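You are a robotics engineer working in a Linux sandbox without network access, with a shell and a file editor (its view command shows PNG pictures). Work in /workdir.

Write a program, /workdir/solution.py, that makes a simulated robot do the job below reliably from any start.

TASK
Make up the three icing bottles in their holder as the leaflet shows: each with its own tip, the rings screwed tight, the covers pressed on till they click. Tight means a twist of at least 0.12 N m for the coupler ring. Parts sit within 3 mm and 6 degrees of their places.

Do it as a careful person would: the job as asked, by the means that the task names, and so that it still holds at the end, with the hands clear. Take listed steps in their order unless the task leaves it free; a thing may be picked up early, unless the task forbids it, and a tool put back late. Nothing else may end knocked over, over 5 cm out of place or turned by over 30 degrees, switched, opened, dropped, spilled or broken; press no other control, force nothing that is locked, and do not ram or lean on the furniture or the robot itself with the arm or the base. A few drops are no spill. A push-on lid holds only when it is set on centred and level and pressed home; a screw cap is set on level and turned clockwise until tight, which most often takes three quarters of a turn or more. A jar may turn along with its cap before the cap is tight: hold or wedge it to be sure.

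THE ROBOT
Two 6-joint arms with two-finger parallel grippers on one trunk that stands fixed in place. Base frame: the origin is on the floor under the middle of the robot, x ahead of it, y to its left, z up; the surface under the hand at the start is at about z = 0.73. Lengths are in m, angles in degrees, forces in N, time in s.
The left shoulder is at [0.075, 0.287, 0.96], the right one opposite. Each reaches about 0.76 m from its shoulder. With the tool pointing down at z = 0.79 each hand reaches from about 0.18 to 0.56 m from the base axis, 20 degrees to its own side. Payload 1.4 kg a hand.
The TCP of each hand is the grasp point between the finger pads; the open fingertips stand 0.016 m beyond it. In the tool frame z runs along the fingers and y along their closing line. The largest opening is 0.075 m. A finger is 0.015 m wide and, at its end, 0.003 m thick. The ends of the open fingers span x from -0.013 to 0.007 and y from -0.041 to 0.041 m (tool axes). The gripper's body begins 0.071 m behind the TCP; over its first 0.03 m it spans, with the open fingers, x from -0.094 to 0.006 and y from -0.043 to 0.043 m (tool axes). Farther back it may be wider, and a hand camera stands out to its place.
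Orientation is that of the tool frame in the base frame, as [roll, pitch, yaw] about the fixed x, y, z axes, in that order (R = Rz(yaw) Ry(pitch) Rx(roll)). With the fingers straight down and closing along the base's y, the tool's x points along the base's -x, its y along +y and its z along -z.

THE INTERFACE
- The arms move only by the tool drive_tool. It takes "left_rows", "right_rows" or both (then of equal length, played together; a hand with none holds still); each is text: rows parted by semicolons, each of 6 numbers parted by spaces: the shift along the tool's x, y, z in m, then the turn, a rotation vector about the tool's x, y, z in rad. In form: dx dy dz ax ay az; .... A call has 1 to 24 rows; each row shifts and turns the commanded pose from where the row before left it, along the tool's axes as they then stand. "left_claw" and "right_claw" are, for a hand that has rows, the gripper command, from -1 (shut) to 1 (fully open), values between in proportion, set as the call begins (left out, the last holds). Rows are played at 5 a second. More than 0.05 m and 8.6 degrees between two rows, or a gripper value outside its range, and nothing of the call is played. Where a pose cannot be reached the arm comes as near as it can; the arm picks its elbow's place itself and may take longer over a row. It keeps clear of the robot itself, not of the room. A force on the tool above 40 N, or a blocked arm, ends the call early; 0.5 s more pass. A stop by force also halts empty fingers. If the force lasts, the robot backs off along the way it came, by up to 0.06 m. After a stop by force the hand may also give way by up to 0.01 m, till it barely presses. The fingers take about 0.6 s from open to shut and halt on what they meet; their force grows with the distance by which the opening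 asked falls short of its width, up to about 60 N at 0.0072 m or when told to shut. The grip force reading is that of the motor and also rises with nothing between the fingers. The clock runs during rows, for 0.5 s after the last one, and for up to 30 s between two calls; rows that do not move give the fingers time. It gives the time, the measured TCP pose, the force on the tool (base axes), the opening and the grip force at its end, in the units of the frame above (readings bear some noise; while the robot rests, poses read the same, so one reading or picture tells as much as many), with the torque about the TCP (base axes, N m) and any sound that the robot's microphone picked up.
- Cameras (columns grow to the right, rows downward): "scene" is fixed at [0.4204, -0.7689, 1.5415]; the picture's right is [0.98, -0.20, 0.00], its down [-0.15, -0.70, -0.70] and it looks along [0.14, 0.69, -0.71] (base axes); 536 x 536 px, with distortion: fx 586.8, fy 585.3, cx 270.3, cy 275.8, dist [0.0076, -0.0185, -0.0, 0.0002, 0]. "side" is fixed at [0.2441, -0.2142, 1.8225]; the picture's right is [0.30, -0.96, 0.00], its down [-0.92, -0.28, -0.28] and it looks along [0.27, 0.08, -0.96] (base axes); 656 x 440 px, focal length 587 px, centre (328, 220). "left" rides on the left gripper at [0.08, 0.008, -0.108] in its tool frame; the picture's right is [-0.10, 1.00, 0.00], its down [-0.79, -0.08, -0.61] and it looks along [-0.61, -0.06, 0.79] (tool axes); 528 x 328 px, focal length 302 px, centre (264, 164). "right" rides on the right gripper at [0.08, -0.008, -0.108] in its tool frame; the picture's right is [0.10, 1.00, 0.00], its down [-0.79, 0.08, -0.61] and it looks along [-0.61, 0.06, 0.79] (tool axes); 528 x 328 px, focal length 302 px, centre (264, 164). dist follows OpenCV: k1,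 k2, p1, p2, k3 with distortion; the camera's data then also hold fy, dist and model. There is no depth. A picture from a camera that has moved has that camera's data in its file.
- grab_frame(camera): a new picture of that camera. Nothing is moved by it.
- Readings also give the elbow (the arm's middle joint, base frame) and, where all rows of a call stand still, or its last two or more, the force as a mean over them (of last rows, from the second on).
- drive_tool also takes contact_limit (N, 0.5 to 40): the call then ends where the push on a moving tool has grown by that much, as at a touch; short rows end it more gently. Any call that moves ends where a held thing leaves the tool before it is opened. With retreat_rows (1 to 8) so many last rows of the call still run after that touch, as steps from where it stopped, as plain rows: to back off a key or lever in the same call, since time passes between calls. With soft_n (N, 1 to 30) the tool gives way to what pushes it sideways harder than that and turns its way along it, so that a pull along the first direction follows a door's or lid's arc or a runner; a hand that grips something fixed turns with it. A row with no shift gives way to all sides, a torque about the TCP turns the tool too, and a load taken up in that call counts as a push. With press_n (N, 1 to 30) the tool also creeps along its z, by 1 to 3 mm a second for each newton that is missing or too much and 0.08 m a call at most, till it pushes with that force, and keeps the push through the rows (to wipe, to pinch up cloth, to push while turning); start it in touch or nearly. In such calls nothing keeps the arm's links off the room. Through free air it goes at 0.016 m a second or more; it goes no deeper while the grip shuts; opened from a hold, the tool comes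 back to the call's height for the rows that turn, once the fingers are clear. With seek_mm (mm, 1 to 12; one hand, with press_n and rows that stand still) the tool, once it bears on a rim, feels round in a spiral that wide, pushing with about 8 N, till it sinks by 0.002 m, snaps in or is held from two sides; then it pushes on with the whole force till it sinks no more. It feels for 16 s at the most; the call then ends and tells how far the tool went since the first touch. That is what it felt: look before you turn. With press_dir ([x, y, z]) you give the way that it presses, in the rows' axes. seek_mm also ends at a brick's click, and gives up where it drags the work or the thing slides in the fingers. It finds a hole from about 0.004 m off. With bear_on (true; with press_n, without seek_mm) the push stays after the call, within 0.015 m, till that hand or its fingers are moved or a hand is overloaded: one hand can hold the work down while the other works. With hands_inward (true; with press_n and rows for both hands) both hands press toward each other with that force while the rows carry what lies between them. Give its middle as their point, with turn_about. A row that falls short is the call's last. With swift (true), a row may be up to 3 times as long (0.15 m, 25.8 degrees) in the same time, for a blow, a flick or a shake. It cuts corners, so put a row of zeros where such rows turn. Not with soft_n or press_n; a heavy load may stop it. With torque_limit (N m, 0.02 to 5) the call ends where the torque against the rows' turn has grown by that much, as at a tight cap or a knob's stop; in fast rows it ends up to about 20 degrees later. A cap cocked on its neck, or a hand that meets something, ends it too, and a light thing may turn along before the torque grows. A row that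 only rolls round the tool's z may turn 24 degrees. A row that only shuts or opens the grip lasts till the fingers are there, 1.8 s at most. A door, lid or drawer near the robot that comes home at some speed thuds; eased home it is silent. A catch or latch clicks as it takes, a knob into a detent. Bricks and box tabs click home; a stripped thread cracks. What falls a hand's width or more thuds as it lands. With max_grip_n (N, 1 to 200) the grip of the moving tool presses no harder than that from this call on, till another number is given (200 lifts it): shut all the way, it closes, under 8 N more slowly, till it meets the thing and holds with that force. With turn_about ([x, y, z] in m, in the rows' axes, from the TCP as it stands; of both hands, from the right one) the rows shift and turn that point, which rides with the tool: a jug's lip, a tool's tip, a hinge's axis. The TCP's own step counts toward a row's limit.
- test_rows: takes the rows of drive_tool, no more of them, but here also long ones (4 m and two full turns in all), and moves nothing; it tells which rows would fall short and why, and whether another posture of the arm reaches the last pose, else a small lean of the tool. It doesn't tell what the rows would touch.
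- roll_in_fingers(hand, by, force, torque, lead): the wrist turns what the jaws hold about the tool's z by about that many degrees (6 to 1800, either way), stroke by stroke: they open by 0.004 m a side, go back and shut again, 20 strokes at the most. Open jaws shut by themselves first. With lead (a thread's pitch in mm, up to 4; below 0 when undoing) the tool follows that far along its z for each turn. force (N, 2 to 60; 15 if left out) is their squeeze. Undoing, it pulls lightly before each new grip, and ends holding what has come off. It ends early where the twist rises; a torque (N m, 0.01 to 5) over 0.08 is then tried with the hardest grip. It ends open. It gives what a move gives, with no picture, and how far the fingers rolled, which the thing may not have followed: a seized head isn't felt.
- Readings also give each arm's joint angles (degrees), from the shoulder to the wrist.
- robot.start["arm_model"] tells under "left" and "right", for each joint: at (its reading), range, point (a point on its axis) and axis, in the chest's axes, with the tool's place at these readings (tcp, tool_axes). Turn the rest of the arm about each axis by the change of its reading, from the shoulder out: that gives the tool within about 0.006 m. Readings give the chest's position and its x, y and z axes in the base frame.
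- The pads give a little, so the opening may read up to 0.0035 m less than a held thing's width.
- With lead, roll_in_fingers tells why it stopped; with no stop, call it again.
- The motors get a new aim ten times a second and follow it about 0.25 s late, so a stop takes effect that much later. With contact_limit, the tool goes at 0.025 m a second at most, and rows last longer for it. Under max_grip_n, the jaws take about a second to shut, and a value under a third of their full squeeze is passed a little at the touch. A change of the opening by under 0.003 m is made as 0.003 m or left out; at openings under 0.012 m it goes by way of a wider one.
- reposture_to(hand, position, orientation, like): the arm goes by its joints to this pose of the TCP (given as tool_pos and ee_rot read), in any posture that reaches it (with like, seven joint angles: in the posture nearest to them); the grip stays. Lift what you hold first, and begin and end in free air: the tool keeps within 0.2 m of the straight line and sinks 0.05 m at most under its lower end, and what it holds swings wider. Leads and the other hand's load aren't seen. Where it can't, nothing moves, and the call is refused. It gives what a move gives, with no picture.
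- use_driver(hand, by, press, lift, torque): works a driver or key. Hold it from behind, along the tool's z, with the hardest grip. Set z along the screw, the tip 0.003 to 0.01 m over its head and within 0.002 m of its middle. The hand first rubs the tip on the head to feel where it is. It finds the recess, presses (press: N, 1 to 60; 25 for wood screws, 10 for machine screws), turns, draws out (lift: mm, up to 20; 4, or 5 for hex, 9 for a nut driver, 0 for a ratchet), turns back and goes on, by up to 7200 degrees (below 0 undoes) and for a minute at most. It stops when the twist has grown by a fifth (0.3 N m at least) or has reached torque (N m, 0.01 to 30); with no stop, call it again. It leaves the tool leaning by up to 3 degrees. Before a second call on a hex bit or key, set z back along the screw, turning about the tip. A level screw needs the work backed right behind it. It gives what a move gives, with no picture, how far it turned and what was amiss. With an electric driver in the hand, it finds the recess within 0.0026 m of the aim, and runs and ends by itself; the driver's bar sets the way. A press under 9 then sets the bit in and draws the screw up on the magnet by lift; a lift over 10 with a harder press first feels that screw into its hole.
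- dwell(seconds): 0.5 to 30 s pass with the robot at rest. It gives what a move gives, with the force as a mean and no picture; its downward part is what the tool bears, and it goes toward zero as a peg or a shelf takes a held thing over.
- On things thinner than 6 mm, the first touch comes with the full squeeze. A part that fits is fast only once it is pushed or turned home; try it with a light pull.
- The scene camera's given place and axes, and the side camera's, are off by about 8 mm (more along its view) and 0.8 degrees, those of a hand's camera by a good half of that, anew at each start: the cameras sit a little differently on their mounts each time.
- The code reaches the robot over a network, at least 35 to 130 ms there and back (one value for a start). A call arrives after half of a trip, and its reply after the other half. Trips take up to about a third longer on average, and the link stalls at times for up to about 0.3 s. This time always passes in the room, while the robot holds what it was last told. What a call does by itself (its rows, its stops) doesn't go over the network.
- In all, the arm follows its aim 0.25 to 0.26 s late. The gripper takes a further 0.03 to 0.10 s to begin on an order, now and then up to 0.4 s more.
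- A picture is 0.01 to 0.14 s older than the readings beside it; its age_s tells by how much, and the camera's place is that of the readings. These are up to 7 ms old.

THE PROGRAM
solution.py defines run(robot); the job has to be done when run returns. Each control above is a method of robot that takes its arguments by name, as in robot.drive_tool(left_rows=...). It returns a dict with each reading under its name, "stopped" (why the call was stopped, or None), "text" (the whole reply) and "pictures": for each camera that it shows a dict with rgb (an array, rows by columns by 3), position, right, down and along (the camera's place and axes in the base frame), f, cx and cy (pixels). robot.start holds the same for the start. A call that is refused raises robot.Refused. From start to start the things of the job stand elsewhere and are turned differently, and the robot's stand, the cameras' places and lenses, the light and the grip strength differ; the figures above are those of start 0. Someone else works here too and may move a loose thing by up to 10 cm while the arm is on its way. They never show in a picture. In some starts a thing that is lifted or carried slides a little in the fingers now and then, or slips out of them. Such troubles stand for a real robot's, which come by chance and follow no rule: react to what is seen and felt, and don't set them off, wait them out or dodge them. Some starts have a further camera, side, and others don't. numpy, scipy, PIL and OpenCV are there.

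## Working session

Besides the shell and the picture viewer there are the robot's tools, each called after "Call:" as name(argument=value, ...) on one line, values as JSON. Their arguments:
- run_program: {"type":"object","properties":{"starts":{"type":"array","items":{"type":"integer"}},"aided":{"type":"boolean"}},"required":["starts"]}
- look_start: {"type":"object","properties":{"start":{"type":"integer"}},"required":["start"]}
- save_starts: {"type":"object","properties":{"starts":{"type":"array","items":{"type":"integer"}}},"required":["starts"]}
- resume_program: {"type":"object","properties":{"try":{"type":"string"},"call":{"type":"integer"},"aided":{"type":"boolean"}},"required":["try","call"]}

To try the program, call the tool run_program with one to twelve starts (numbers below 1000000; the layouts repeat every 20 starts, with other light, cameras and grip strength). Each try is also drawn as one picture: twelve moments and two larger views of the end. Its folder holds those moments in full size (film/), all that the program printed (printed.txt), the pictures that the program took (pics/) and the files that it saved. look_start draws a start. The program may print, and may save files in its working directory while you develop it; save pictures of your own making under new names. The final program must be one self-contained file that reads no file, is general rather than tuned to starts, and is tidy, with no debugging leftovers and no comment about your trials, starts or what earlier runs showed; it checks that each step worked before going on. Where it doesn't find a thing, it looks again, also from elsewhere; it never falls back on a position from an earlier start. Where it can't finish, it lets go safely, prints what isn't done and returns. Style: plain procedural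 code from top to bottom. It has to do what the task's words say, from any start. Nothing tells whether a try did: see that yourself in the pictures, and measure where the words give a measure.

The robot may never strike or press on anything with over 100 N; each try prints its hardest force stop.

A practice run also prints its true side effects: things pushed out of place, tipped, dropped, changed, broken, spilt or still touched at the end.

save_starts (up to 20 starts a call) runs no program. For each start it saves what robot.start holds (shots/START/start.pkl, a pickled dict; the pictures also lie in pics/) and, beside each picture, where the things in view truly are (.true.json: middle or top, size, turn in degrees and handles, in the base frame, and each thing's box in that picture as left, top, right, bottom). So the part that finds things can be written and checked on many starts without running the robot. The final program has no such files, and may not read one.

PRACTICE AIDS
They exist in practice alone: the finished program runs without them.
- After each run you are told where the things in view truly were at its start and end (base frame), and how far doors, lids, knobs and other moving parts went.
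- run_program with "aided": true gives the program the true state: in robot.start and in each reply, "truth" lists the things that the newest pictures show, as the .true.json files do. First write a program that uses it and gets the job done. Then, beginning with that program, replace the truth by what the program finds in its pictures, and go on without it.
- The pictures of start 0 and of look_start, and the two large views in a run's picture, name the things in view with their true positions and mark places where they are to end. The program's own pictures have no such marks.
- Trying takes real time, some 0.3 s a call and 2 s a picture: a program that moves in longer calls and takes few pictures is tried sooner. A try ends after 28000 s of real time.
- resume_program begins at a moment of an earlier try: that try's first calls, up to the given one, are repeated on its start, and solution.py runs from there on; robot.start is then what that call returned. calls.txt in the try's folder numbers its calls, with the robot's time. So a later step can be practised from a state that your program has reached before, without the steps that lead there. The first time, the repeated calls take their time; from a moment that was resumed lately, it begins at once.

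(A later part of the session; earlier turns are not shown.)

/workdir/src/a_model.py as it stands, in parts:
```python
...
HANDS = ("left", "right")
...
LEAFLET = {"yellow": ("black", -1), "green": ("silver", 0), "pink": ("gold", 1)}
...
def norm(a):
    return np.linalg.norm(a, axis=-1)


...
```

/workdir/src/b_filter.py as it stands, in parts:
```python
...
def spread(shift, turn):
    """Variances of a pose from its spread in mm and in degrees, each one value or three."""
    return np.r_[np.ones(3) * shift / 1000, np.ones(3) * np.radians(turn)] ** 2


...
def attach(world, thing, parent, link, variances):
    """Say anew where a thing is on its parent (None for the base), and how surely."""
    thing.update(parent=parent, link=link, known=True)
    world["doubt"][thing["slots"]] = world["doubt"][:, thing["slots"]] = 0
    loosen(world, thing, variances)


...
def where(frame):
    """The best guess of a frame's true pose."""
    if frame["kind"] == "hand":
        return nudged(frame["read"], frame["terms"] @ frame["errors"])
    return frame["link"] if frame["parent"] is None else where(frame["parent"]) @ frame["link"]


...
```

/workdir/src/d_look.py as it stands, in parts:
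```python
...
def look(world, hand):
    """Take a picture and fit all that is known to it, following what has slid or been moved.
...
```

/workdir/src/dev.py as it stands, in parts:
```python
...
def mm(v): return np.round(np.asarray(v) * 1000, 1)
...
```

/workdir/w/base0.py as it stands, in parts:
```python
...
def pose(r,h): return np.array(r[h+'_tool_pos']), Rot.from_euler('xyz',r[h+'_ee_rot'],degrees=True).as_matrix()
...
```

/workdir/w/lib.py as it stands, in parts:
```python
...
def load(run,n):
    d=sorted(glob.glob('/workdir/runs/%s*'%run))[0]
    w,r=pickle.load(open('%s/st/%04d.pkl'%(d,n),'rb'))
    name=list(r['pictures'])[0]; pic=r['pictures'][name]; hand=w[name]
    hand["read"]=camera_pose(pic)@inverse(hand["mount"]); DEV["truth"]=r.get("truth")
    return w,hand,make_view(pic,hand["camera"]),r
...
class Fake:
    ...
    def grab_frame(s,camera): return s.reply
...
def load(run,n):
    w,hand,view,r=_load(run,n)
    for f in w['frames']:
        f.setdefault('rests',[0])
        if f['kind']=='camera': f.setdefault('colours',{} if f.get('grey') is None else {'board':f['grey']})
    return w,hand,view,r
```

Call:
resume_program(try="040_start503", call=636, aided=true)

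```text
start 503: the program ran to its end; ended at 1156 s after 3 calls; force stops 0; side effects: none; picture: runs/041_start503/film.png
truly, at the start (base frame, m): marble bottle holder middle [0.532, 0.035, 0.761], turned -90.0 degrees; pink icing bottle middle [0.582, 0.335, 0.793], turned -84.0 degrees; gold piping tip middle [0.597, -0.15, 0.759], turned -90.0 degrees; green icing bottle middle [0.542, 0.235, 0.793], turned -99.0 degrees; silver piping tip middle [0.447, -0.15, 0.759], turned -90.0 degrees; yellow icing bottle middle [0.472, 0.335, 0.793], turned -76.0 degrees; black piping tip middle [0.522, -0.15, 0.759], turned -90.0 degrees; coupler ring middle [0.447, -0.22, 0.746], turned 180.0 degrees; tip cover middle [0.447, -0.285, 0.748], turned 180.0 degrees; coupler ring middle [0.522, -0.22, 0.746], turned 180.0 degrees; tip cover middle [0.522, -0.285, 0.748], turned 180.0 degrees; coupler ring middle [0.597, -0.22, 0.746], turned 180.0 degrees; tip cover middle [0.597, -0.285, 0.748], turned 180.0 degrees; bottle board middle [0.522, 0.035, 0.734], turned -90.0 degrees
truly, at the end (base frame, m): marble bottle holder middle [0.532, 0.035, 0.761], turned -90.0 degrees; pink icing bottle middle [0.532, 0.116, 0.802], turned -90.0 degrees; gold piping tip middle [0.425, 0.158, 0.749], turned -127.0 degrees; green icing bottle middle [0.533, 0.034, 0.802], turned -91.0 degrees; silver piping tip middle [0.533, 0.034, 0.868], turned -90.0 degrees; yellow icing bottle middle [0.532, -0.047, 0.802], turned -91.0 degrees; black piping tip middle [0.531, -0.046, 0.868], turned -91.0 degrees; coupler ring middle [0.408, 0.167, 0.756], turned -115.0 degrees; tip cover middle [0.447, -0.285, 0.748], turned 180.0 degrees; coupler ring middle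 [0.533, 0.034, 0.844], turned -169.0 degrees; tip cover middle [0.522, -0.285, 0.748], turned 180.0 degrees; coupler ring middle [0.532, -0.047, 0.844], turned -170.0 degrees; tip cover middle [0.597, -0.285, 0.748], turned 180.0 degrees; bottle board middle [0.522, 0.035, 0.734], turned -90.0 degrees
clock: 1155.5
left_tool_pos: [0.5245, 0.1141, 0.8724]
left_ee_rot: [-177.9, 42.9, 162.3]
left_ft_force: [-0.6, 0.1, -0.2]
left_mean force: [-0.72, 0.38, 0.01]
left_moment: [-0.01, -0.04, 0.01]
left_width: 0.0516
left_finger_force: 0.1
left_joint angles: [21.8, 28.1, 0.0, 102.8, 6.2, 90.7, 3.0]
left_elbow: [0.194, 0.2461, 1.1931]
right_tool_pos: [0.5089, -0.0087, 0.9807]
right_ee_rot: [-174.1, 50.5, -94.7]
right_ft_force: [-0.8, -0.1, 0.2]
right_mean force: [-0.38, 0.03, 0.02]
right_moment: [0.0, -0.05, -0.01]
right_width: 0.0522
right_finger_force: 0.1
right_joint angles: [24.5, 34.5, 0.0, 68.8, 40.3, 51.7, -45.0]
right_elbow: [0.214, -0.2301, 1.1778]
left joints allow a turn about the tool's z of: [120.0, -110.0]
chest position: [0.0001, 0.0002, 0.96]
chest axes: [[1.0, 0.0, 0.0], [0.0, 1.0, 0.0], [0.0, 0.0, 1.0]]
heard: thud
pink icing bottle [0.532, 0.116, 0.802] -90.0 0
gold piping tip [0.425, 0.158, 0.749] -127.0 110
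coupler ring [0.408, 0.167, 0.756] -115.0 97
coupler ring [0.533, 0.034, 0.844] -169.0 0
coupler ring [0.532, -0.047, 0.844] -170.0 0
```

Call:
resume_program(try="040_start503", call=635, aided=true)

```text
start 503: the program ran to its end; ended at 1155 s after 3 calls; force stops 0; side effects: coupler pink is still touched; picture: runs/042_start503/film.png
truly, at the start (base frame, m): marble bottle holder middle [0.532, 0.035, 0.761], turned -90.0 degrees; pink icing bottle middle [0.582, 0.335, 0.793], turned -84.0 degrees; gold piping tip middle [0.597, -0.15, 0.759], turned -90.0 degrees; green icing bottle middle [0.542, 0.235, 0.793], turned -99.0 degrees; silver piping tip middle [0.447, -0.15, 0.759], turned -90.0 degrees; yellow icing bottle middle [0.472, 0.335, 0.793], turned -76.0 degrees; black piping tip middle [0.522, -0.15, 0.759], turned -90.0 degrees; coupler ring middle [0.447, -0.22, 0.746], turned 180.0 degrees; tip cover middle [0.447, -0.285, 0.748], turned 180.0 degrees; coupler ring middle [0.522, -0.22, 0.746], turned 180.0 degrees; tip cover middle [0.522, -0.285, 0.748], turned 180.0 degrees; coupler ring middle [0.597, -0.22, 0.746], turned 180.0 degrees; tip cover middle [0.597, -0.285, 0.748], turned 180.0 degrees; bottle board middle [0.522, 0.035, 0.734], turned -90.0 degrees
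truly, at the end (base frame, m): marble bottle holder middle [0.532, 0.035, 0.761], turned -90.0 degrees; pink icing bottle middle [0.531, 0.116, 0.802], turned -91.0 degrees; gold piping tip middle [0.531, 0.115, 0.868], turned -71.0 degrees; green icing bottle middle [0.533, 0.034, 0.802], turned -91.0 degrees; silver piping tip middle [0.533, 0.034, 0.868], turned -90.0 degrees; yellow icing bottle middle [0.532, -0.047, 0.802], turned -91.0 degrees; black piping tip middle [0.531, -0.046, 0.868], turned -91.0 degrees; coupler ring middle [0.533, 0.114, 0.856], turned -150.0 degrees; tip cover middle [0.447, -0.285, 0.748], turned 180.0 degrees; coupler ring middle [0.533, 0.034, 0.844], turned -169.0 degrees; tip cover middle [0.522, -0.285, 0.748], turned 180.0 degrees; coupler ring middle [0.532, -0.047, 0.844], turned -170.0 degrees; tip cover middle [0.597, -0.285, 0.748], turned 180.0 degrees; bottle board middle [0.522, 0.035, 0.734], turned -90.0 degrees
clock: 1154.5
left_tool_pos: [0.5247, 0.1139, 0.8725]
left_ee_rot: [-177.9, 43.0, 162.3]
left_ft_force: [-0.4, 0.0, 0.0]
left_mean force: [-0.35, 0.2, 0.16]
left_moment: [-0.01, -0.04, 0.01]
left_width: 0.0368
left_finger_force: 14.3
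left_joint angles: [21.8, 28.1, 0.0, 102.8, 6.1, 90.7, 3.0]
left_elbow: [0.194, 0.2461, 1.1931]
right_tool_pos: [0.509, -0.0087, 0.9807]
right_ee_rot: [-174.1, 50.5, -94.7]
right_ft_force: [-0.8, -0.1, 0.2]
right_mean force: [-0.44, 0.01, 0.0]
right_moment: [0.0, -0.05, -0.01]
right_width: 0.0522
right_finger_force: 0.1
right_joint angles: [24.5, 34.5, 0.0, 68.8, 40.3, 51.7, -45.0]
right_elbow: [0.214, -0.2301, 1.1778]
left joints allow a turn about the tool's z of: [120.0, -110.0]
chest position: [0.0001, 0.0002, 0.96]
chest axes: [[1.0, 0.0, 0.0], [0.0, 1.0, 0.0], [0.0, 0.0, 1.0]]
pink icing bottle [0.531, 0.116, 0.802] -91.0 0
gold piping tip [0.531, 0.115, 0.868] -71.0 0
coupler ring [0.533, 0.114, 0.856] -150.0 1
coupler ring [0.533, 0.034, 0.844] -169.0 0
coupler ring [0.532, -0.047, 0.844] -170.0 0
```

```bash
cd /workdir; ls runs | tail -5; ls runs/042*/pics
```

```text
040_start509
040_start510
040_start511
041_start503
042_start503
691_left.json
691_left.png
692_right.json
692_right.png
693_scene.json
693_scene.png
```

```bash
cd /workdir; cat > solution.py <<'EOF'
def tell(robot, tag, r):
    heard = [l for l in r["text"].split("\n") if "heard" in l or "left the" in l]
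    w = r["left_width"], r["left_finger_force"], r["left_tool_pos"], r["left_ft_force"]
    r = robot.grab_frame(camera="scene")
    print(tag, w, heard, [(t["centre"], t["yaw"], t["tilt"]) for t in r.get("truth") or [] if t["centre"][1] > 0.09 and ("gold" in t["name"] or "ring" in t["name"] or "pink" in t["name"])])
def run(robot):
    tell(robot, "dwell", robot.dwell(seconds=3))
    for opening in (0.052,):
        tell(robot, "open", robot.drive_tool(left_rows="0 0 0 0 0 0", left_claw=opening / 0.0375 - 1, max_grip_n=200))
    tell(robot, "dwell", robot.dwell(seconds=1))
EOF
```

```text
(no output)
```

Call:
resume_program(try="040_start503", call=635, aided=true)

```text
start 503: the program ran to its end; ended at 1161 s after 6 calls; force stops 0; side effects: none; picture: runs/043_start503/film.png
truly, at the start (base frame, m): marble bottle holder middle [0.532, 0.035, 0.761], turned -90.0 degrees; pink icing bottle middle [0.582, 0.335, 0.793], turned -84.0 degrees; gold piping tip middle [0.597, -0.15, 0.759], turned -90.0 degrees; green icing bottle middle [0.542, 0.235, 0.793], turned -99.0 degrees; silver piping tip middle [0.447, -0.15, 0.759], turned -90.0 degrees; yellow icing bottle middle [0.472, 0.335, 0.793], turned -76.0 degrees; black piping tip middle [0.522, -0.15, 0.759], turned -90.0 degrees; coupler ring middle [0.447, -0.22, 0.746], turned 180.0 degrees; tip cover middle [0.447, -0.285, 0.748], turned 180.0 degrees; coupler ring middle [0.522, -0.22, 0.746], turned 180.0 degrees; tip cover middle [0.522, -0.285, 0.748], turned 180.0 degrees; coupler ring middle [0.597, -0.22, 0.746], turned 180.0 degrees; tip cover middle [0.597, -0.285, 0.748], turned 180.0 degrees; bottle board middle [0.522, 0.035, 0.734], turned -90.0 degrees
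truly, at the end (base frame, m): marble bottle holder middle [0.532, 0.035, 0.761], turned -90.0 degrees; pink icing bottle middle [0.532, 0.116, 0.802], turned -90.0 degrees; gold piping tip middle [0.435, 0.182, 0.75], turned -145.0 degrees; green icing bottle middle [0.533, 0.034, 0.802], turned -91.0 degrees; silver piping tip middle [0.533, 0.034, 0.868], turned -90.0 degrees; yellow icing bottle middle [0.532, -0.047, 0.802], turned -91.0 degrees; black piping tip middle [0.531, -0.046, 0.868], turned -91.0 degrees; coupler ring middle [0.426, 0.192, 0.756], turned -137.0 degrees; tip cover middle [0.447, -0.285, 0.748], turned 180.0 degrees; coupler ring middle [0.533, 0.034, 0.844], turned -169.0 degrees; tip cover middle [0.522, -0.285, 0.748], turned 180.0 degrees; coupler ring middle [0.532, -0.047, 0.844], turned -170.0 degrees; tip cover middle [0.597, -0.285, 0.748], turned 180.0 degrees; bottle board middle [0.522, 0.035, 0.734], turned -90.0 degrees
dwell (0.0368, 14.4, [0.5248, 0.1139, 0.8725], [0.2, 0.1, 0.0]) [] [([0.531, 0.116, 0.802], -91.0, 0), ([0.531, 0.115, 0.868], -71.0, 0), ([0.533, 0.114, 0.856], -150.0, 1)]
open (0.0516, 0.0, [0.5245, 0.114, 0.8724], [-0.3, -0.1, 0.3]) ['heard: thud'] [([0.532, 0.116, 0.802], -90.0, 0), ([0.435, 0.182, 0.75], -145.0, 112), ([0.426, 0.192, 0.756], -137.0, 100)]
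dwell (0.0516, 0.0, [0.5246, 0.114, 0.8724], [-0.3, -0.9, -1.1]) [] [([0.532, 0.116, 0.802], -90.0, 0), ([0.435, 0.182, 0.75], -145.0, 112), ([0.426, 0.192, 0.756], -137.0, 100)]
```

```bash
cd /workdir; cat > w/tell.py <<'EOF'
import numpy as np
from scipy.spatial.transform import Rotation
def tell(robot, tag, r):
    heard = [l for l in r["text"].split("\n") if "heard" in l or "left the" in l]
    w = r["left_width"], r["left_finger_force"], r["left_tool_pos"], r.get("left_mean force") or r["left_ft_force"]
    r = robot.grab_frame(camera="scene")
    T = [(t["centre"], t["yaw"], t["tilt"]) for t in r.get("truth") or [] if t["centre"][1] > 0.09 and ("gold" in t["name"] or "ring" in t["name"] or "pink" in t["name"])]
    print(tag, w, heard, T)
    return T
def shift(robot, d, n=1, rest=3):
    R = Rotation.from_euler("xyz", robot.start["left_ee_rot"], degrees=True).as_matrix()
    row = " ".join("%.5f" % v for v in np.array(d) / 1000 @ R / n) + " 0 0 0"
    return robot.drive_tool(left_rows="; ".join([row] * n + ["0 0 0 0 0 0"] * rest))
def jaws(robot, opening, force=200):
    return robot.drive_tool(left_rows="0 0 0 0 0 0", left_claw=opening / 0.0375 - 1, max_grip_n=force)
EOF
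cat w/tell.py > solution.py; cat >> solution.py <<'EOF'
def run(robot):
    for f in (6, 3, 1):
        tell(robot, "grip %d" % f, jaws(robot, 0, f))
    robot.grab_frame(camera="left")
    for o in (0.0375, 0.041, 0.045):
        tell(robot, "open %.1f" % (o * 1000), jaws(robot, o, 1))
        robot.grab_frame(camera="left")
EOF
```

```text
(no output)
```

Call:
resume_program(try="040_start503", call=635, aided=true)

```text
start 503: the program ran to its end; ended at 1163 s after 16 calls; force stops 0; side effects: none; picture: runs/044_start503/film.png
truly, at the start (base frame, m): marble bottle holder middle [0.532, 0.035, 0.761], turned -90.0 degrees; pink icing bottle middle [0.582, 0.335, 0.793], turned -84.0 degrees; gold piping tip middle [0.597, -0.15, 0.759], turned -90.0 degrees; green icing bottle middle [0.542, 0.235, 0.793], turned -99.0 degrees; silver piping tip middle [0.447, -0.15, 0.759], turned -90.0 degrees; yellow icing bottle middle [0.472, 0.335, 0.793], turned -76.0 degrees; black piping tip middle [0.522, -0.15, 0.759], turned -90.0 degrees; coupler ring middle [0.447, -0.22, 0.746], turned 180.0 degrees; tip cover middle [0.447, -0.285, 0.748], turned 180.0 degrees; coupler ring middle [0.522, -0.22, 0.746], turned 180.0 degrees; tip cover middle [0.522, -0.285, 0.748], turned 180.0 degrees; coupler ring middle [0.597, -0.22, 0.746], turned 180.0 degrees; tip cover middle [0.597, -0.285, 0.748], turned 180.0 degrees; bottle board middle [0.522, 0.035, 0.734], turned -90.0 degrees
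truly, at the end (base frame, m): marble bottle holder middle [0.532, 0.035, 0.761], turned -90.0 degrees; pink icing bottle middle [0.532, 0.116, 0.802], turned -90.0 degrees; gold piping tip middle [0.44, 0.149, 0.751], turned 110.0 degrees; green icing bottle middle [0.533, 0.034, 0.802], turned -91.0 degrees; silver piping tip middle [0.533, 0.034, 0.868], turned -90.0 degrees; yellow icing bottle middle [0.532, -0.047, 0.802], turned -91.0 degrees; black piping tip middle [0.531, -0.046, 0.868], turned -91.0 degrees; coupler ring middle [0.44, 0.15, 0.756], turned -81.0 degrees; tip cover middle [0.447, -0.285, 0.748], turned 180.0 degrees; coupler ring middle [0.533, 0.034, 0.844], turned -169.0 degrees; tip cover middle [0.522, -0.285, 0.748], turned 180.0 degrees; coupler ring middle [0.532, -0.047, 0.844], turned -170.0 degrees; tip cover middle [0.597, -0.285, 0.748], turned 180.0 degrees; bottle board middle [0.522, 0.035, 0.734], turned -90.0 degrees
grip 6 (0.0371, 6.5, [0.5247, 0.114, 0.8725], [-0.68, 0.31, 0.1]) [] [([0.531, 0.116, 0.802], -91.0, 0), ([0.531, 0.115, 0.868], -71.0, 0), ([0.533, 0.114, 0.856], -150.0, 1)]
grip 3 (0.0371, 6.6, [0.5248, 0.114, 0.8725], [-0.42, 0.08, 0.1]) [] [([0.531, 0.116, 0.802], -91.0, 0), ([0.531, 0.115, 0.868], -71.0, 0), ([0.533, 0.114, 0.856], -150.0, 1)]
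grip 1 (0.0371, 5.3, [0.5248, 0.114, 0.8725], [-0.42, -0.13, -0.34]) [] [([0.531, 0.116, 0.802], -91.0, 0), ([0.531, 0.115, 0.868], -71.0, 0), ([0.533, 0.114, 0.856], -150.0, 1)]
open 37.5 (0.0371, 0.0, [0.5233, 0.1143, 0.8711], [0.29, -0.23, -0.1]) ['heard: thud'] [([0.532, 0.116, 0.802], -90.0, 0), ([0.44, 0.149, 0.751], 110.0, 93), ([0.44, 0.15, 0.756], -81.0, 90)]
open 41.0 (0.0409, 0.0, [0.5233, 0.114, 0.8709], [0.44, -0.14, 0.03]) [] [([0.532, 0.116, 0.802], -90.0, 0), ([0.44, 0.149, 0.751], 110.0, 93), ([0.44, 0.15, 0.756], -81.0, 90)]
open 45.0 (0.0449, 0.0, [0.5233, 0.1142, 0.8708], [0.31, -0.39, -0.01]) [] [([0.532, 0.116, 0.802], -90.0, 0), ([0.44, 0.149, 0.751], 110.0, 93), ([0.44, 0.15, 0.756], -81.0, 90)]
```

```bash
cd /workdir; cat > w/t41.py <<'EOF'
exec(open('/workdir/w/lib.py').read())
for d in sorted(glob.glob('/workdir/runs/03*')):
    fs=sorted(glob.glob(d+'/st/*.pkl')); 
    for f in fs:
        try: w,r=pickle.load(open(f,'rb'))
        except Exception as e: continue
        hs=[w[n] for n in HANDS if w[n]['held'] and w[n]['held']['kind']=='ring']
        if not hs: continue
        T=r.get('truth') or []
        R=[t for t in T if 'ring' in t['name'] and 0.848<t['centre'][2]<0.862]
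        if not R or list(r['pictures'])[0]==hs[0]['name']: continue
        R=R[0]; c=np.array(R['centre'])
        near=lambda word: min((t for t in T if word in t['name']),key=lambda t:norm(np.array(t['centre'])[:2]-c[:2]),default=None)
        b,t=near('icing'),near('piping')
        print(d[-12:],f[-8:-4],hs[0]['name'],'ring-bottle',b and mm(c-b['centre']),'ring-tip',t and mm(c-t['centre']),'tilt',R['tilt'])
EOF
python3 w/t41.py; ls runs/036_start400 runs/034_start321; grep -h "lower\|is_on" runs/039_start41*/log.txt | cut -c1-210 | grep -B1 "is_on.*ring"
```

```text
039_start411 0455 right ring-bottle [ 0.  0. 51.] ring-tip [  0.   1. -15.] tilt 0
039_start411 0507 right ring-bottle [ 0.  0. 51.] ring-tip [  0.   1. -15.] tilt 0
039_start411 0529 right ring-bottle [ 0.  0. 51.] ring-tip [  0.   0. -15.] tilt 0
039_start411 0559 left ring-bottle [ 0.  0. 51.] ring-tip [  0.   0. -15.] tilt 0
039_start411 0579 left ring-bottle [ 0.  0. 51.] ring-tip [  0.   0. -14.] tilt 0
runs/034_start321:

runs/036_start400:
ov
st
[453 898s] lower (20) bearing 1.6 right at [521.6 -51.7 862.9] yaw 19.9 lean 154.2 miss [ 0.2 -1.2  0.4] [-0.1  0.1  0.1] lag [-0.3 -1.  -3.9] [-0.3  0.  -0.2] F [0.6, -0.1, 1.5] w 36.2 g 16.7
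[455 898s] is_on (0) ring 1 True [ 1.   0.5 -0.6] [-0.1  0.5 11. ]
[527 1035s] lower (19) bearing 0.7 right at [521.5  29.2 862.5] yaw 19.9 lean 144.5 miss [-0.7 -0.6  0.5] [-0.1  0.2  0.1] lag [-0.3 -1.7 -3. ] [-0.5  0.3 -0.2] F [-1.4, -0.8, 1.6] w 37.0 g 9.4
[529 1035s] is_on (0) ring 3 True [ 1.1  0.2 -0.9] [ 0.3  0.  41. ]
[577 1111s] lower (17) bearing 0.5 left at [518.9 117.6 859.9] yaw -20.1 lean 135.4 miss [ 0.2 -0.5  1.3] [-0.4  0.   0.1] lag [-0.2 -2.  -1.1] [-0.2  0.2 -0.4] F [0.5, 1.3, -0.9] w 36.7 g 16.6
[579 1111s] is_on (0) ring 2 True [ 0.3  0.1 -0.3] [-0.9 -1.4 29.8]
```

```bash
cd /workdir; cat w/tell.py > solution.py; cat >> solution.py <<'EOF'
def run(robot):
    tell(robot, "up", shift(robot, (0, 0, 2)))
    for k in range(5):
        T = tell(robot, "side", shift(robot, (-1.0, 0.7, 0)))
        if abs(T[2][0][0] - T[1][0][0]) < 0.0005: break
    tell(robot, "open", jaws(robot, 0.052))
    tell(robot, "dwell", robot.dwell(seconds=1))
EOF
```

```text
(no output)
```

Call:
resume_program(try="040_start503", call=635, aided=true)

```text
start 503: the program ran to its end; ended at 1166 s after 14 calls; force stops 0; side effects: none; picture: runs/045_start503/film.png
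truly, at the start (base frame, m): marble bottle holder middle [0.532, 0.035, 0.761], turned -90.0 degrees; pink icing bottle middle [0.582, 0.335, 0.793], turned -84.0 degrees; gold piping tip middle [0.597, -0.15, 0.759], turned -90.0 degrees; green icing bottle middle [0.542, 0.235, 0.793], turned -99.0 degrees; silver piping tip middle [0.447, -0.15, 0.759], turned -90.0 degrees; yellow icing bottle middle [0.472, 0.335, 0.793], turned -76.0 degrees; black piping tip middle [0.522, -0.15, 0.759], turned -90.0 degrees; coupler ring middle [0.447, -0.22, 0.746], turned 180.0 degrees; tip cover middle [0.447, -0.285, 0.748], turned 180.0 degrees; coupler ring middle [0.522, -0.22, 0.746], turned 180.0 degrees; tip cover middle [0.522, -0.285, 0.748], turned 180.0 degrees; coupler ring middle [0.597, -0.22, 0.746], turned 180.0 degrees; tip cover middle [0.597, -0.285, 0.748], turned 180.0 degrees; bottle board middle [0.522, 0.035, 0.734], turned -90.0 degrees
truly, at the end (base frame, m): marble bottle holder middle [0.532, 0.035, 0.761], turned -90.0 degrees; pink icing bottle middle [0.531, 0.116, 0.802], turned -90.0 degrees; gold piping tip middle [0.532, 0.116, 0.868], turned -74.0 degrees; green icing bottle middle [0.533, 0.034, 0.802], turned -91.0 degrees; silver piping tip middle [0.533, 0.034, 0.868], turned -90.0 degrees; yellow icing bottle middle [0.532, -0.047, 0.802], turned -91.0 degrees; black piping tip middle [0.531, -0.046, 0.868], turned -91.0 degrees; coupler ring middle [0.531, 0.116, 0.853], turned -151.0 degrees; tip cover middle [0.447, -0.285, 0.748], turned 180.0 degrees; coupler ring middle [0.533, 0.034, 0.844], turned -169.0 degrees; tip cover middle [0.522, -0.285, 0.748], turned 180.0 degrees; coupler ring middle [0.532, -0.047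, 0.844], turned -170.0 degrees; tip cover middle [0.597, -0.285, 0.748], turned 180.0 degrees; bottle board middle [0.522, 0.035, 0.734], turned -90.0 degrees
up (0.0368, 14.4, [0.5247, 0.1142, 0.8727], [0.0, 0.02, -0.09]) [] [([0.531, 0.116, 0.802], -91.0, 0), ([0.531, 0.115, 0.868], -71.0, 0), ([0.533, 0.114, 0.856], -150.0, 1)]
side (0.0368, 14.8, [0.5247, 0.1146, 0.8726], [0.77, -0.49, 0.02]) [] [([0.531, 0.116, 0.802], -91.0, 0), ([0.531, 0.115, 0.868], -71.0, 0), ([0.533, 0.115, 0.856], -150.0, 1)]
side (0.0368, 14.5, [0.5245, 0.1149, 0.8727], [1.37, -0.71, 0.17]) [] [([0.531, 0.116, 0.802], -91.0, 0), ([0.531, 0.115, 0.868], -71.0, 0), ([0.533, 0.115, 0.856], -150.0, 1)]
side (0.0368, 14.8, [0.5226, 0.1155, 0.8718], [1.91, -1.01, -0.21]) [] [([0.531, 0.116, 0.802], -91.0, 0), ([0.53, 0.116, 0.868], -71.0, 0), ([0.531, 0.115, 0.856], -150.0, 1)]
side (0.0368, 14.4, [0.5218, 0.1166, 0.8712], [1.85, -0.91, -0.35]) [] [([0.531, 0.116, 0.803], -90.0, 0), ([0.53, 0.116, 0.868], -74.0, 0), ([0.53, 0.116, 0.855], -151.0, 1)]
open (0.0516, 0.1, [0.5208, 0.1166, 0.8704], [1.55, -0.46, -0.2]) [] [([0.531, 0.116, 0.802], -90.0, 0), ([0.532, 0.116, 0.868], -74.0, 0), ([0.531, 0.116, 0.853], -151.0, 0)]
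dwell (0.0516, 0.1, [0.5208, 0.1167, 0.8704], [0.9, -0.15, -0.29]) [] [([0.531, 0.116, 0.802], -90.0, 0), ([0.532, 0.116, 0.868], -74.0, 0), ([0.531, 0.116, 0.853], -151.0, 0)]
```

```bash
cd /workdir; cat w/tell.py > solution.py; cat >> solution.py <<'EOF'
def run(robot):
    for k in range(4):
        tell(robot, "up", shift(robot, (0, 0, 3)))
    robot.grab_frame(camera="left")
    for k in range(6):
        tell(robot, "down", shift(robot, (0, 0, -3)))
    for d in ((4, 0), (-4, 4), (-4, -4), (4, -4), (4, 4), (-4, 0)):
        tell(robot, "side %s" % (d,), shift(robot, (*d, 0), 3, 1))
    tell(robot, "up", shift(robot, (0, 0, 3)))
    tell(robot, "open", jaws(robot, 0.052))
EOF
```

```text
(no output)
```

Call:
resume_program(try="040_start503", call=635, aided=true)

```text
start 503: the program ran to its end; ended at 1183 s after 37 calls; force stops 0; side effects: none; picture: runs/046_start503/film.png
truly, at the start (base frame, m): marble bottle holder middle [0.532, 0.035, 0.761], turned -90.0 degrees; pink icing bottle middle [0.582, 0.335, 0.793], turned -84.0 degrees; gold piping tip middle [0.597, -0.15, 0.759], turned -90.0 degrees; green icing bottle middle [0.542, 0.235, 0.793], turned -99.0 degrees; silver piping tip middle [0.447, -0.15, 0.759], turned -90.0 degrees; yellow icing bottle middle [0.472, 0.335, 0.793], turned -76.0 degrees; black piping tip middle [0.522, -0.15, 0.759], turned -90.0 degrees; coupler ring middle [0.447, -0.22, 0.746], turned 180.0 degrees; tip cover middle [0.447, -0.285, 0.748], turned 180.0 degrees; coupler ring middle [0.522, -0.22, 0.746], turned 180.0 degrees; tip cover middle [0.522, -0.285, 0.748], turned 180.0 degrees; coupler ring middle [0.597, -0.22, 0.746], turned 180.0 degrees; tip cover middle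 [0.597, -0.285, 0.748], turned 180.0 degrees; bottle board middle [0.522, 0.035, 0.734], turned -90.0 degrees
truly, at the end (base frame, m): marble bottle holder middle [0.532, 0.035, 0.761], turned -90.0 degrees; pink icing bottle middle [0.533, 0.116, 0.802], turned -90.0 degrees; gold piping tip middle [0.533, 0.116, 0.868], turned -74.0 degrees; green icing bottle middle [0.533, 0.034, 0.802], turned -91.0 degrees; silver piping tip middle [0.533, 0.034, 0.868], turned -90.0 degrees; yellow icing bottle middle [0.532, -0.047, 0.802], turned -91.0 degrees; black piping tip middle [0.532, -0.046, 0.868], turned -91.0 degrees; coupler ring middle [0.533, 0.116, 0.853], turned -153.0 degrees; tip cover middle [0.447, -0.285, 0.748], turned 180.0 degrees; coupler ring middle [0.533, 0.034, 0.844], turned -169.0 degrees; tip cover middle [0.522, -0.285, 0.748], turned 180.0 degrees; coupler ring middle [0.532, -0.047, 0.844], turned -170.0 degrees; tip cover middle [0.597, -0.285, 0.748], turned 180.0 degrees; bottle board middle [0.522, 0.035, 0.734], turned -90.0 degrees
]
down (0.0368, 14.5, [0.5224, 0.1151, 0.8761], [0.13, -0.21, -0.29]) [] [([0.531, 0.116, 0.802], -91.0, 0), ([0.531, 0.115, 0.868], -71.0, 0), ([0.53, 0.116, 0.86], -150.0, 1)]
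down (0.0368, 14.6, [0.5234, 0.1148, 0.876], [0.29, -0.14, 0.42]) [] [([0.531, 0.116, 0.802], -91.0, 0), ([0.531, 0.115, 0.868], -71.0, 0), ([0.531, 0.115, 0.86], -150.0, 1)]
down (0.0368, 14.6, [0.5239, 0.1142, 0.8752], [0.46, 0.26, 0.34]) [] [([0.531, 0.116, 0.802], -91.0, 0), ([0.531, 0.115, 0.868], -71.0, 0), ([0.532, 0.115, 0.859], -150.0, 1)]
down (0.0368, 14.8, [0.5237, 0.1142, 0.8721], [0.52, -0.37, 0.6]) [] [([0.531, 0.116, 0.802], -91.0, 0), ([0.531, 0.115, 0.868], -71.0, 0), ([0.532, 0.115, 0.856], -150.0, 1)]
down (0.0365, 13.7, [0.5237, 0.1148, 0.8693], [0.16, 0.22, 1.4]) [] [([0.532, 0.115, 0.803], -90.0, 0), ([0.532, 0.116, 0.868], -75.0, 0), ([0.532, 0.115, 0.853], -153.0, 0)]
down (0.0365, 13.6, [0.5237, 0.1142, 0.8691], [-0.09, 0.0, 2.09]) [] [([0.533, 0.115, 0.803], -90.0, 0), ([0.533, 0.115, 0.868], -75.0, 0), ([0.533, 0.115, 0.853], -153.0, 0)]
side (4, 0) (0.0365, 13.8, [0.5251, 0.1149, 0.869], [-2.1, 0.7, 1.5]) [] [([0.533, 0.115, 0.803], -90.0, 1), ([0.534, 0.115, 0.868], -75.0, 1), ([0.533, 0.115, 0.853], -153.0, 1)]
side (-4, 4) (0.0365, 14.0, [0.5251, 0.116, 0.8693], [-0.3, -0.9, 1.8]) [] [([0.533, 0.115, 0.803], -90.0, 0), ([0.533, 0.115, 0.868], -75.0, 0), ([0.533, 0.115, 0.853], -153.0, 1)]
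side (-4, -4) (0.0365, 14.5, [0.5237, 0.1139, 0.8695], [0.9, -0.2, 1.5]) [] [([0.533, 0.115, 0.803], -90.0, 0), ([0.533, 0.116, 0.868], -75.0, 0), ([0.533, 0.115, 0.853], -153.0, 0)]
side (4, -4) (0.0365, 13.5, [0.5243, 0.1129, 0.8694], [-2.9, 1.6, -0.9]) [] [([0.533, 0.115, 0.803], -90.0, 1), ([0.534, 0.115, 0.868], -75.0, 1), ([0.534, 0.115, 0.854], -153.0, 1)]
side (4, 4) (0.0365, 13.6, [0.5259, 0.1146, 0.8695], [-2.5, 0.9, 1.6]) [] [([0.534, 0.115, 0.803], -90.0, 1), ([0.535, 0.115, 0.868], -75.0, 1), ([0.534, 0.114, 0.854], -153.0, 1)]
side (-4, 0) (0.0365, 14.2, [0.5257, 0.1143, 0.8696], [-0.6, -0.3, 1.9]) [] [([0.534, 0.115, 0.803], -90.0, 1), ([0.535, 0.115, 0.868], -75.0, 1), ([0.534, 0.114, 0.854], -153.0, 1)]
up (0.0365, 13.8, [0.5256, 0.1142, 0.8698], [-0.04, -0.12, 0.28]) [] [([0.534, 0.115, 0.803], -90.0, 1), ([0.534, 0.115, 0.868], -75.0, 1), ([0.534, 0.114, 0.854], -153.0, 1)]
open (0.0516, 0.0, [0.5254, 0.1142, 0.8693], [0.8, -0.37, -0.03]) [] [([0.533, 0.116, 0.802], -90.0, 0), ([0.533, 0.116, 0.868], -74.0, 0), ([0.533, 0.116, 0.853], -153.0, 0)]
```

```bash
cd /workdir; cat w/tell.py > solution.py; cat >> solution.py <<'EOF'
def circle(robot, radius, push):
    R = Rotation.from_euler("xyz", robot.start["left_ee_rot"], degrees=True).as_matrix()
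    k = np.arange(25); r = np.interp(k, (0, 6, 18, 24), (0, radius, radius, 0)); a = k * np.pi / 6
    p = np.c_[r * np.cos(a), r * np.sin(a), np.where(k > 0, push, 0)] / 1000
    return robot.drive_tool(left_rows="; ".join(" ".join("%.5f" % v for v in d @ R) + " 0 0 0" for d in np.diff(p, axis=0)))
def run(robot):
    tell(robot, "down", shift(robot, (0, 0, -16), 8))
    tell(robot, "circle", circle(robot, 5, 8))
    tell(robot, "up", shift(robot, (0, 0, 6)))
    tell(robot, "open", jaws(robot, 0.052))
EOF
```

```text
(no output)
```

Call:
resume_program(try="040_start503", call=635, aided=true)

```text
start 503: the program ran to its end; ended at 1166 s after 8 calls; force stops 0; side effects: none; picture: runs/047_start503/film.png
truly, at the start (base frame, m): marble bottle holder middle [0.532, 0.035, 0.761], turned -90.0 degrees; pink icing bottle middle [0.582, 0.335, 0.793], turned -84.0 degrees; gold piping tip middle [0.597, -0.15, 0.759], turned -90.0 degrees; green icing bottle middle [0.542, 0.235, 0.793], turned -99.0 degrees; silver piping tip middle [0.447, -0.15, 0.759], turned -90.0 degrees; yellow icing bottle middle [0.472, 0.335, 0.793], turned -76.0 degrees; black piping tip middle [0.522, -0.15, 0.759], turned -90.0 degrees; coupler ring middle [0.447, -0.22, 0.746], turned 180.0 degrees; tip cover middle [0.447, -0.285, 0.748], turned 180.0 degrees; coupler ring middle [0.522, -0.22, 0.746], turned 180.0 degrees; tip cover middle [0.522, -0.285, 0.748], turned 180.0 degrees; coupler ring middle [0.597, -0.22, 0.746], turned 180.0 degrees; tip cover middle [0.597, -0.285, 0.748], turned 180.0 degrees; bottle board middle [0.522, 0.035, 0.734], turned -90.0 degrees
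truly, at the end (base frame, m): marble bottle holder middle [0.532, 0.035, 0.761], turned -90.0 degrees; pink icing bottle middle [0.531, 0.117, 0.802], turned -90.0 degrees; gold piping tip middle [0.531, 0.117, 0.868], turned -89.0 degrees; green icing bottle middle [0.533, 0.034, 0.802], turned -91.0 degrees; silver piping tip middle [0.533, 0.034, 0.868], turned -90.0 degrees; yellow icing bottle middle [0.532, -0.047, 0.802], turned -91.0 degrees; black piping tip middle [0.532, -0.046, 0.868], turned -91.0 degrees; coupler ring middle [0.531, 0.117, 0.853], turned -162.0 degrees; tip cover middle [0.447, -0.285, 0.748], turned 180.0 degrees; coupler ring middle [0.533, 0.034, 0.844], turned -169.0 degrees; tip cover middle [0.522, -0.285, 0.748], turned 180.0 degrees; coupler ring middle [0.532, -0.047, 0.844], turned -170.0 degrees; tip cover middle [0.597, -0.285, 0.748], turned 180.0 degrees; bottle board middle [0.522, 0.035, 0.734], turned -90.0 degrees
down (0.0368, 14.7, [0.5309, 0.1124, 0.8722], [-2.09, 1.52, 4.58]) [] [([0.534, 0.115, 0.803], -90.0, 3), ([0.539, 0.115, 0.869], -70.0, 3), ([0.539, 0.113, 0.857], -150.0, 3)]
circle (0.0354, 16.0, [0.5241, 0.1142, 0.8687], [-2.9, 0.8, 2.5]) [] [([0.535, 0.114, 0.804], -90.0, 5), ([0.541, 0.112, 0.87], -92.0, 5), ([0.539, 0.112, 0.855], -162.0, 5)]
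up (0.0354, 16.4, [0.5239, 0.1146, 0.8691], [-0.83, 0.15, -1.09]) [] [([0.535, 0.115, 0.804], -90.0, 5), ([0.54, 0.112, 0.87], -92.0, 5), ([0.539, 0.112, 0.855], -162.0, 5)]
open (0.0522, 0.1, [0.5241, 0.1145, 0.8691], [-1.36, 0.55, 0.25]) [] [([0.531, 0.117, 0.802], -90.0, 0), ([0.531, 0.117, 0.868], -89.0, 0), ([0.531, 0.117, 0.853], -162.0, 0)]
```

```bash
cd /workdir; grep -h " lower \|is_on" runs/039_start41*/log.txt | sed -e 's/at \[.*miss/miss/' -e 's/lag.*F/F/' | cut -c1-150 | grep -B1 "is_on" | grep -v "^--" | paste - - | sed -e 's/\[[0-9]* [0-9]*s\]//g' -e 's/w [0-9.]* g [0-9.]*//' | cut -c1-200
```

```text
 lower (15) bearing 7.2 left miss [-0.8 -1.5 -0.3] [-0.2  0.1 -0.1] F [2.4, -2.2, -2.3] 	 is_on (0) yellow bottle True [-0.5  0.7 -0.1] [ 0.2 -0.2  0. ]
 lower (16) bearing 5.8 left miss [ 0.3  0.1 -0.1] [-0.1 -0.   0.2] F [0.6, 0.2, -1.1] 	 is_on (0) green bottle True [-0.4 -0.6 -0.5] [ 0.2 -0.2 -0.2]
 lower (14) bearing 4.6 left miss [-0.1 -0.2 -0.7] [-0.  -0.2 -0.1] F [0.3, 0.8, -0.9] 	 is_on (0) pink bottle True [-0.4 -0.4  0.6] [ 0.2 -0.   0.1]
 lower (18) bearing 12.3 left miss [-0.5  0.6 -0.4] [-0.1 -0.   0.1] F [1.4, -0.8, 2.3] 	 is_on (0) yellow bottle True [-0.5 -0.8 -0.2] [ 0.  -0.3 -0. ]
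 lower (16) bearing 5.4 left miss [ 0.7  1.  -0.1] [0.  0.1 0.1] F [-4.8, 2.6, -0.8] 	 is_on (0) green bottle True [-0.1 -1.1  0. ] [-0.3 -0.2  0.5]
 lower (15) bearing 5.3 left miss [ 0.2 -0.3 -0.3] [-0.1 -0.1 -0. ] F [-0.1, 0.0, -0.5] 	 is_on (0) pink bottle True [-0.5 -0.6  0.5] [ 0.1 -0.1  0.5]
 lower (9) bearing 2.4 right miss [ 0.3 -0.2 -0.6] [0.1 0.  0.1] F [-0.1, 0.0, 2.7] 	 is_on (0) black tip True [ 0.6 -0.5  0.7] [ 0.  -0.5 11.5]
 lower (16) bearing 7.0 left miss [-0.4  0.9 -0.5] [0.3 0.3 0. ] F [1.2, -0.7, 3.0] 	 is_on (0) silver tip True [ 1.1 -0.   0.7] [-0.8 -1.  20.2]
 lower (23) bearing 17.1 right miss [-1.4 -1.3 -1.4] [-0.5  0.4  0.1] F [1.6, 0.7, 2.8] 	 is_on (0) gold tip True [1.5 0.6 0.4] [-0.2 -0.4 -9.6]
 lower (20) bearing 1.6 right miss [ 0.2 -1.2  0.4] [-0.1  0.1  0.1] F [0.6, -0.1, 1.5] 	 is_on (0) ring 1 True [ 1.   0.5 -0.6] [-0.1  0.5 11. ]
 lower (19) bearing 0.7 right miss [-0.7 -0.6  0.5] [-0.1  0.2  0.1] F [-1.4, -0.8, 1.6] 	 is_on (0) ring 3 True [ 1.1  0.2 -0.9] [ 0.3  0.  41. ]
 lower (17) bearing 0.5 left miss [ 0.2 -0.5  1.3] [-0.4  0.   0.1] F [0.5, 1.3, -0.9] 	 is_on (0) ring 2 True [ 0.3  0.1 -0.3] [-0.9 -1.4 29.8]
 lower (10) bearing -1.6 right miss [-0.2  0.1 -0.4] [-0.3  0.  -0.1] F [0.9, -0.6, -0.7] 	 is_on (0) cover 3 True [-0.5  1.2  0. ] [-0.1 -0.3 22. ]
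 lower (11) bearing 2.5 right miss [ 0.  -0.9 -0.5] [-0.1  0.5 -0.2] F [-3.8, -2.7, -0.9] 	 is_on (0) cover 1 True [ 0.1  0.6 -0.2] [-0.1 -0.1 30.7]
 lower (7) bearing -0.3 right miss [ 0.4 -1.5 -0.2] [-0.3  0.2 -0.2] F [-1.0, -1.3, 0.5] 	 is_on (0) cover 2 True [ 0.7  1.1 -0.3] [ 0.1 -0.4 40.8]
 lower (14) bearing 6.6 left miss [ 0.6  0.3 -0.1] [-0.   0.  -0.1] F [-1.4, 0.9, -0.5] 	 is_on (0) yellow bottle True [ 0.  -0.1  0.2] [ 0.1 -0.5  0.1]
 lower (18) bearing 17.6 left miss [ 0.  -0.1 -3.7] [ 0.1  0.2 -0. ] F [0.5, -0.6, 4.4] 	 is_on (0) green bottle True [ 2.4 -0.4  0.5] [ 0.  -2.7  0.1]
 lower (13) bearing 3.6 left miss [-0.1  0.1 -0. ] [ 0.   0.1 -0.1] F [0.0, 0.3, -2.3] 	 is_on (0) pink bottle True [-0.2 -1.  -0.3] [ 0.1 -0.3  0. ]
 lower (8) bearing 3.5 right miss [-0.3  0.5 -0.7] [-0.1  0.4  0.1] F [-3.8, -2.8, -0.2] 	 is_on (0) black tip True [0.7 0.5 0.5] [ 0.2 -0.6 10.2]
 lower (13) bearing 6.8 left miss [ 0.4  1.7 -0.3] [0.1 0.1 0.1] F [0.6, -0.3, 3.0] 	 is_on (0) silver tip True [ 0.9 -0.5  0.5] [-0.6 -1.  20.1]
 lower (16) bearing 6.4 left miss [-0.8  0.3  0.1] [ 0.2 -0.  -0.1] F [-0.1, 0.3, -0.7] 	 is_on (0) yellow bottle True [ 1.  -0.8 -0.3] [-0.  -0.5  0.1]
 lower (16) bearing 5.4 left miss [-0.3  0.4 -0.1] [-0.1  0.1  0.1] F [-1.3, 1.9, -1.7] 	 is_on (0) green bottle True [ 0.6 -0.5  0. ] [ 0.1 -0.5 -0.1]
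 lower (15) bearing 3.9 left miss [-0.5  0.6  0.5] [0.1 0.1 0.1] F [0.4, -0.9, -0.1] 	 is_on (0) pink bottle True [ 0.4 -1.6 -0.5] [-0.1 -0.3 -0.2]
```

```bash
cd /workdir; cat > w/t42.py <<'EOF'
exec(open('/workdir/w/lib.py').read())
# share of a seated tip's outline where it is there, and where it is not
res={}
for run in sys.argv[1:]:
    d=sorted(glob.glob('/workdir/runs/%s*'%run))[0]
    tags={int(f.split('/')[-1][:4]):f for f in glob.glob(d+'/ov/*.jpg')}
    for n in sorted(int(f[-8:-4]) for f in glob.glob(d+'/st/*.pkl')):
        if 'put' not in tags.get(n,'') and 'sits' not in tags.get(n,''): continue
        w,hand,view,r=load(run,n); w['robot']=Fake(); w['robot'].reply=r
        if any(w[c+' bottle']['parent'] is not w['holder'] for c in LEAFLET): continue
        state={}
        for c,(f,_) in LEAFLET.items():
            t=w[f+' tip']
            if t['parent'] is w[c+' bottle']: state[t['name']]='there'
            elif t['parent'] is None:
                attach(w,t,w[c+' bottle'],pose((0,0,.0995)),spread(.5,(1,1,0))); state[t['name']]='absent'
        fits=look(w,hand)[1]
        for k,s in state.items():
            if k in fits and fits[k][1]>25: res.setdefault((k,s),[]).append(int(100*fits[k][0]))
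for k in sorted(res): print(k,sorted(res[k]))
EOF
(python3 w/t42.py 039_start410 039_start411 > w/o1.txt 2>&1 &); python3 w/t42.py 039_start412 039_start413; sleep 20; cat w/o1.txt
```

```text
('black tip', 'absent') [19, 19]
('black tip', 'there') [76, 79, 82, 82, 83, 84, 84, 84, 86]
('gold tip', 'absent') [11, 14, 19, 20, 21, 21, 22, 23, 27, 27, 28, 29, 30, 30, 34, 35]
('silver tip', 'absent') [26, 26, 28, 32, 39, 42, 43, 45, 46, 50, 59]
('silver tip', 'there') [75, 77]
```

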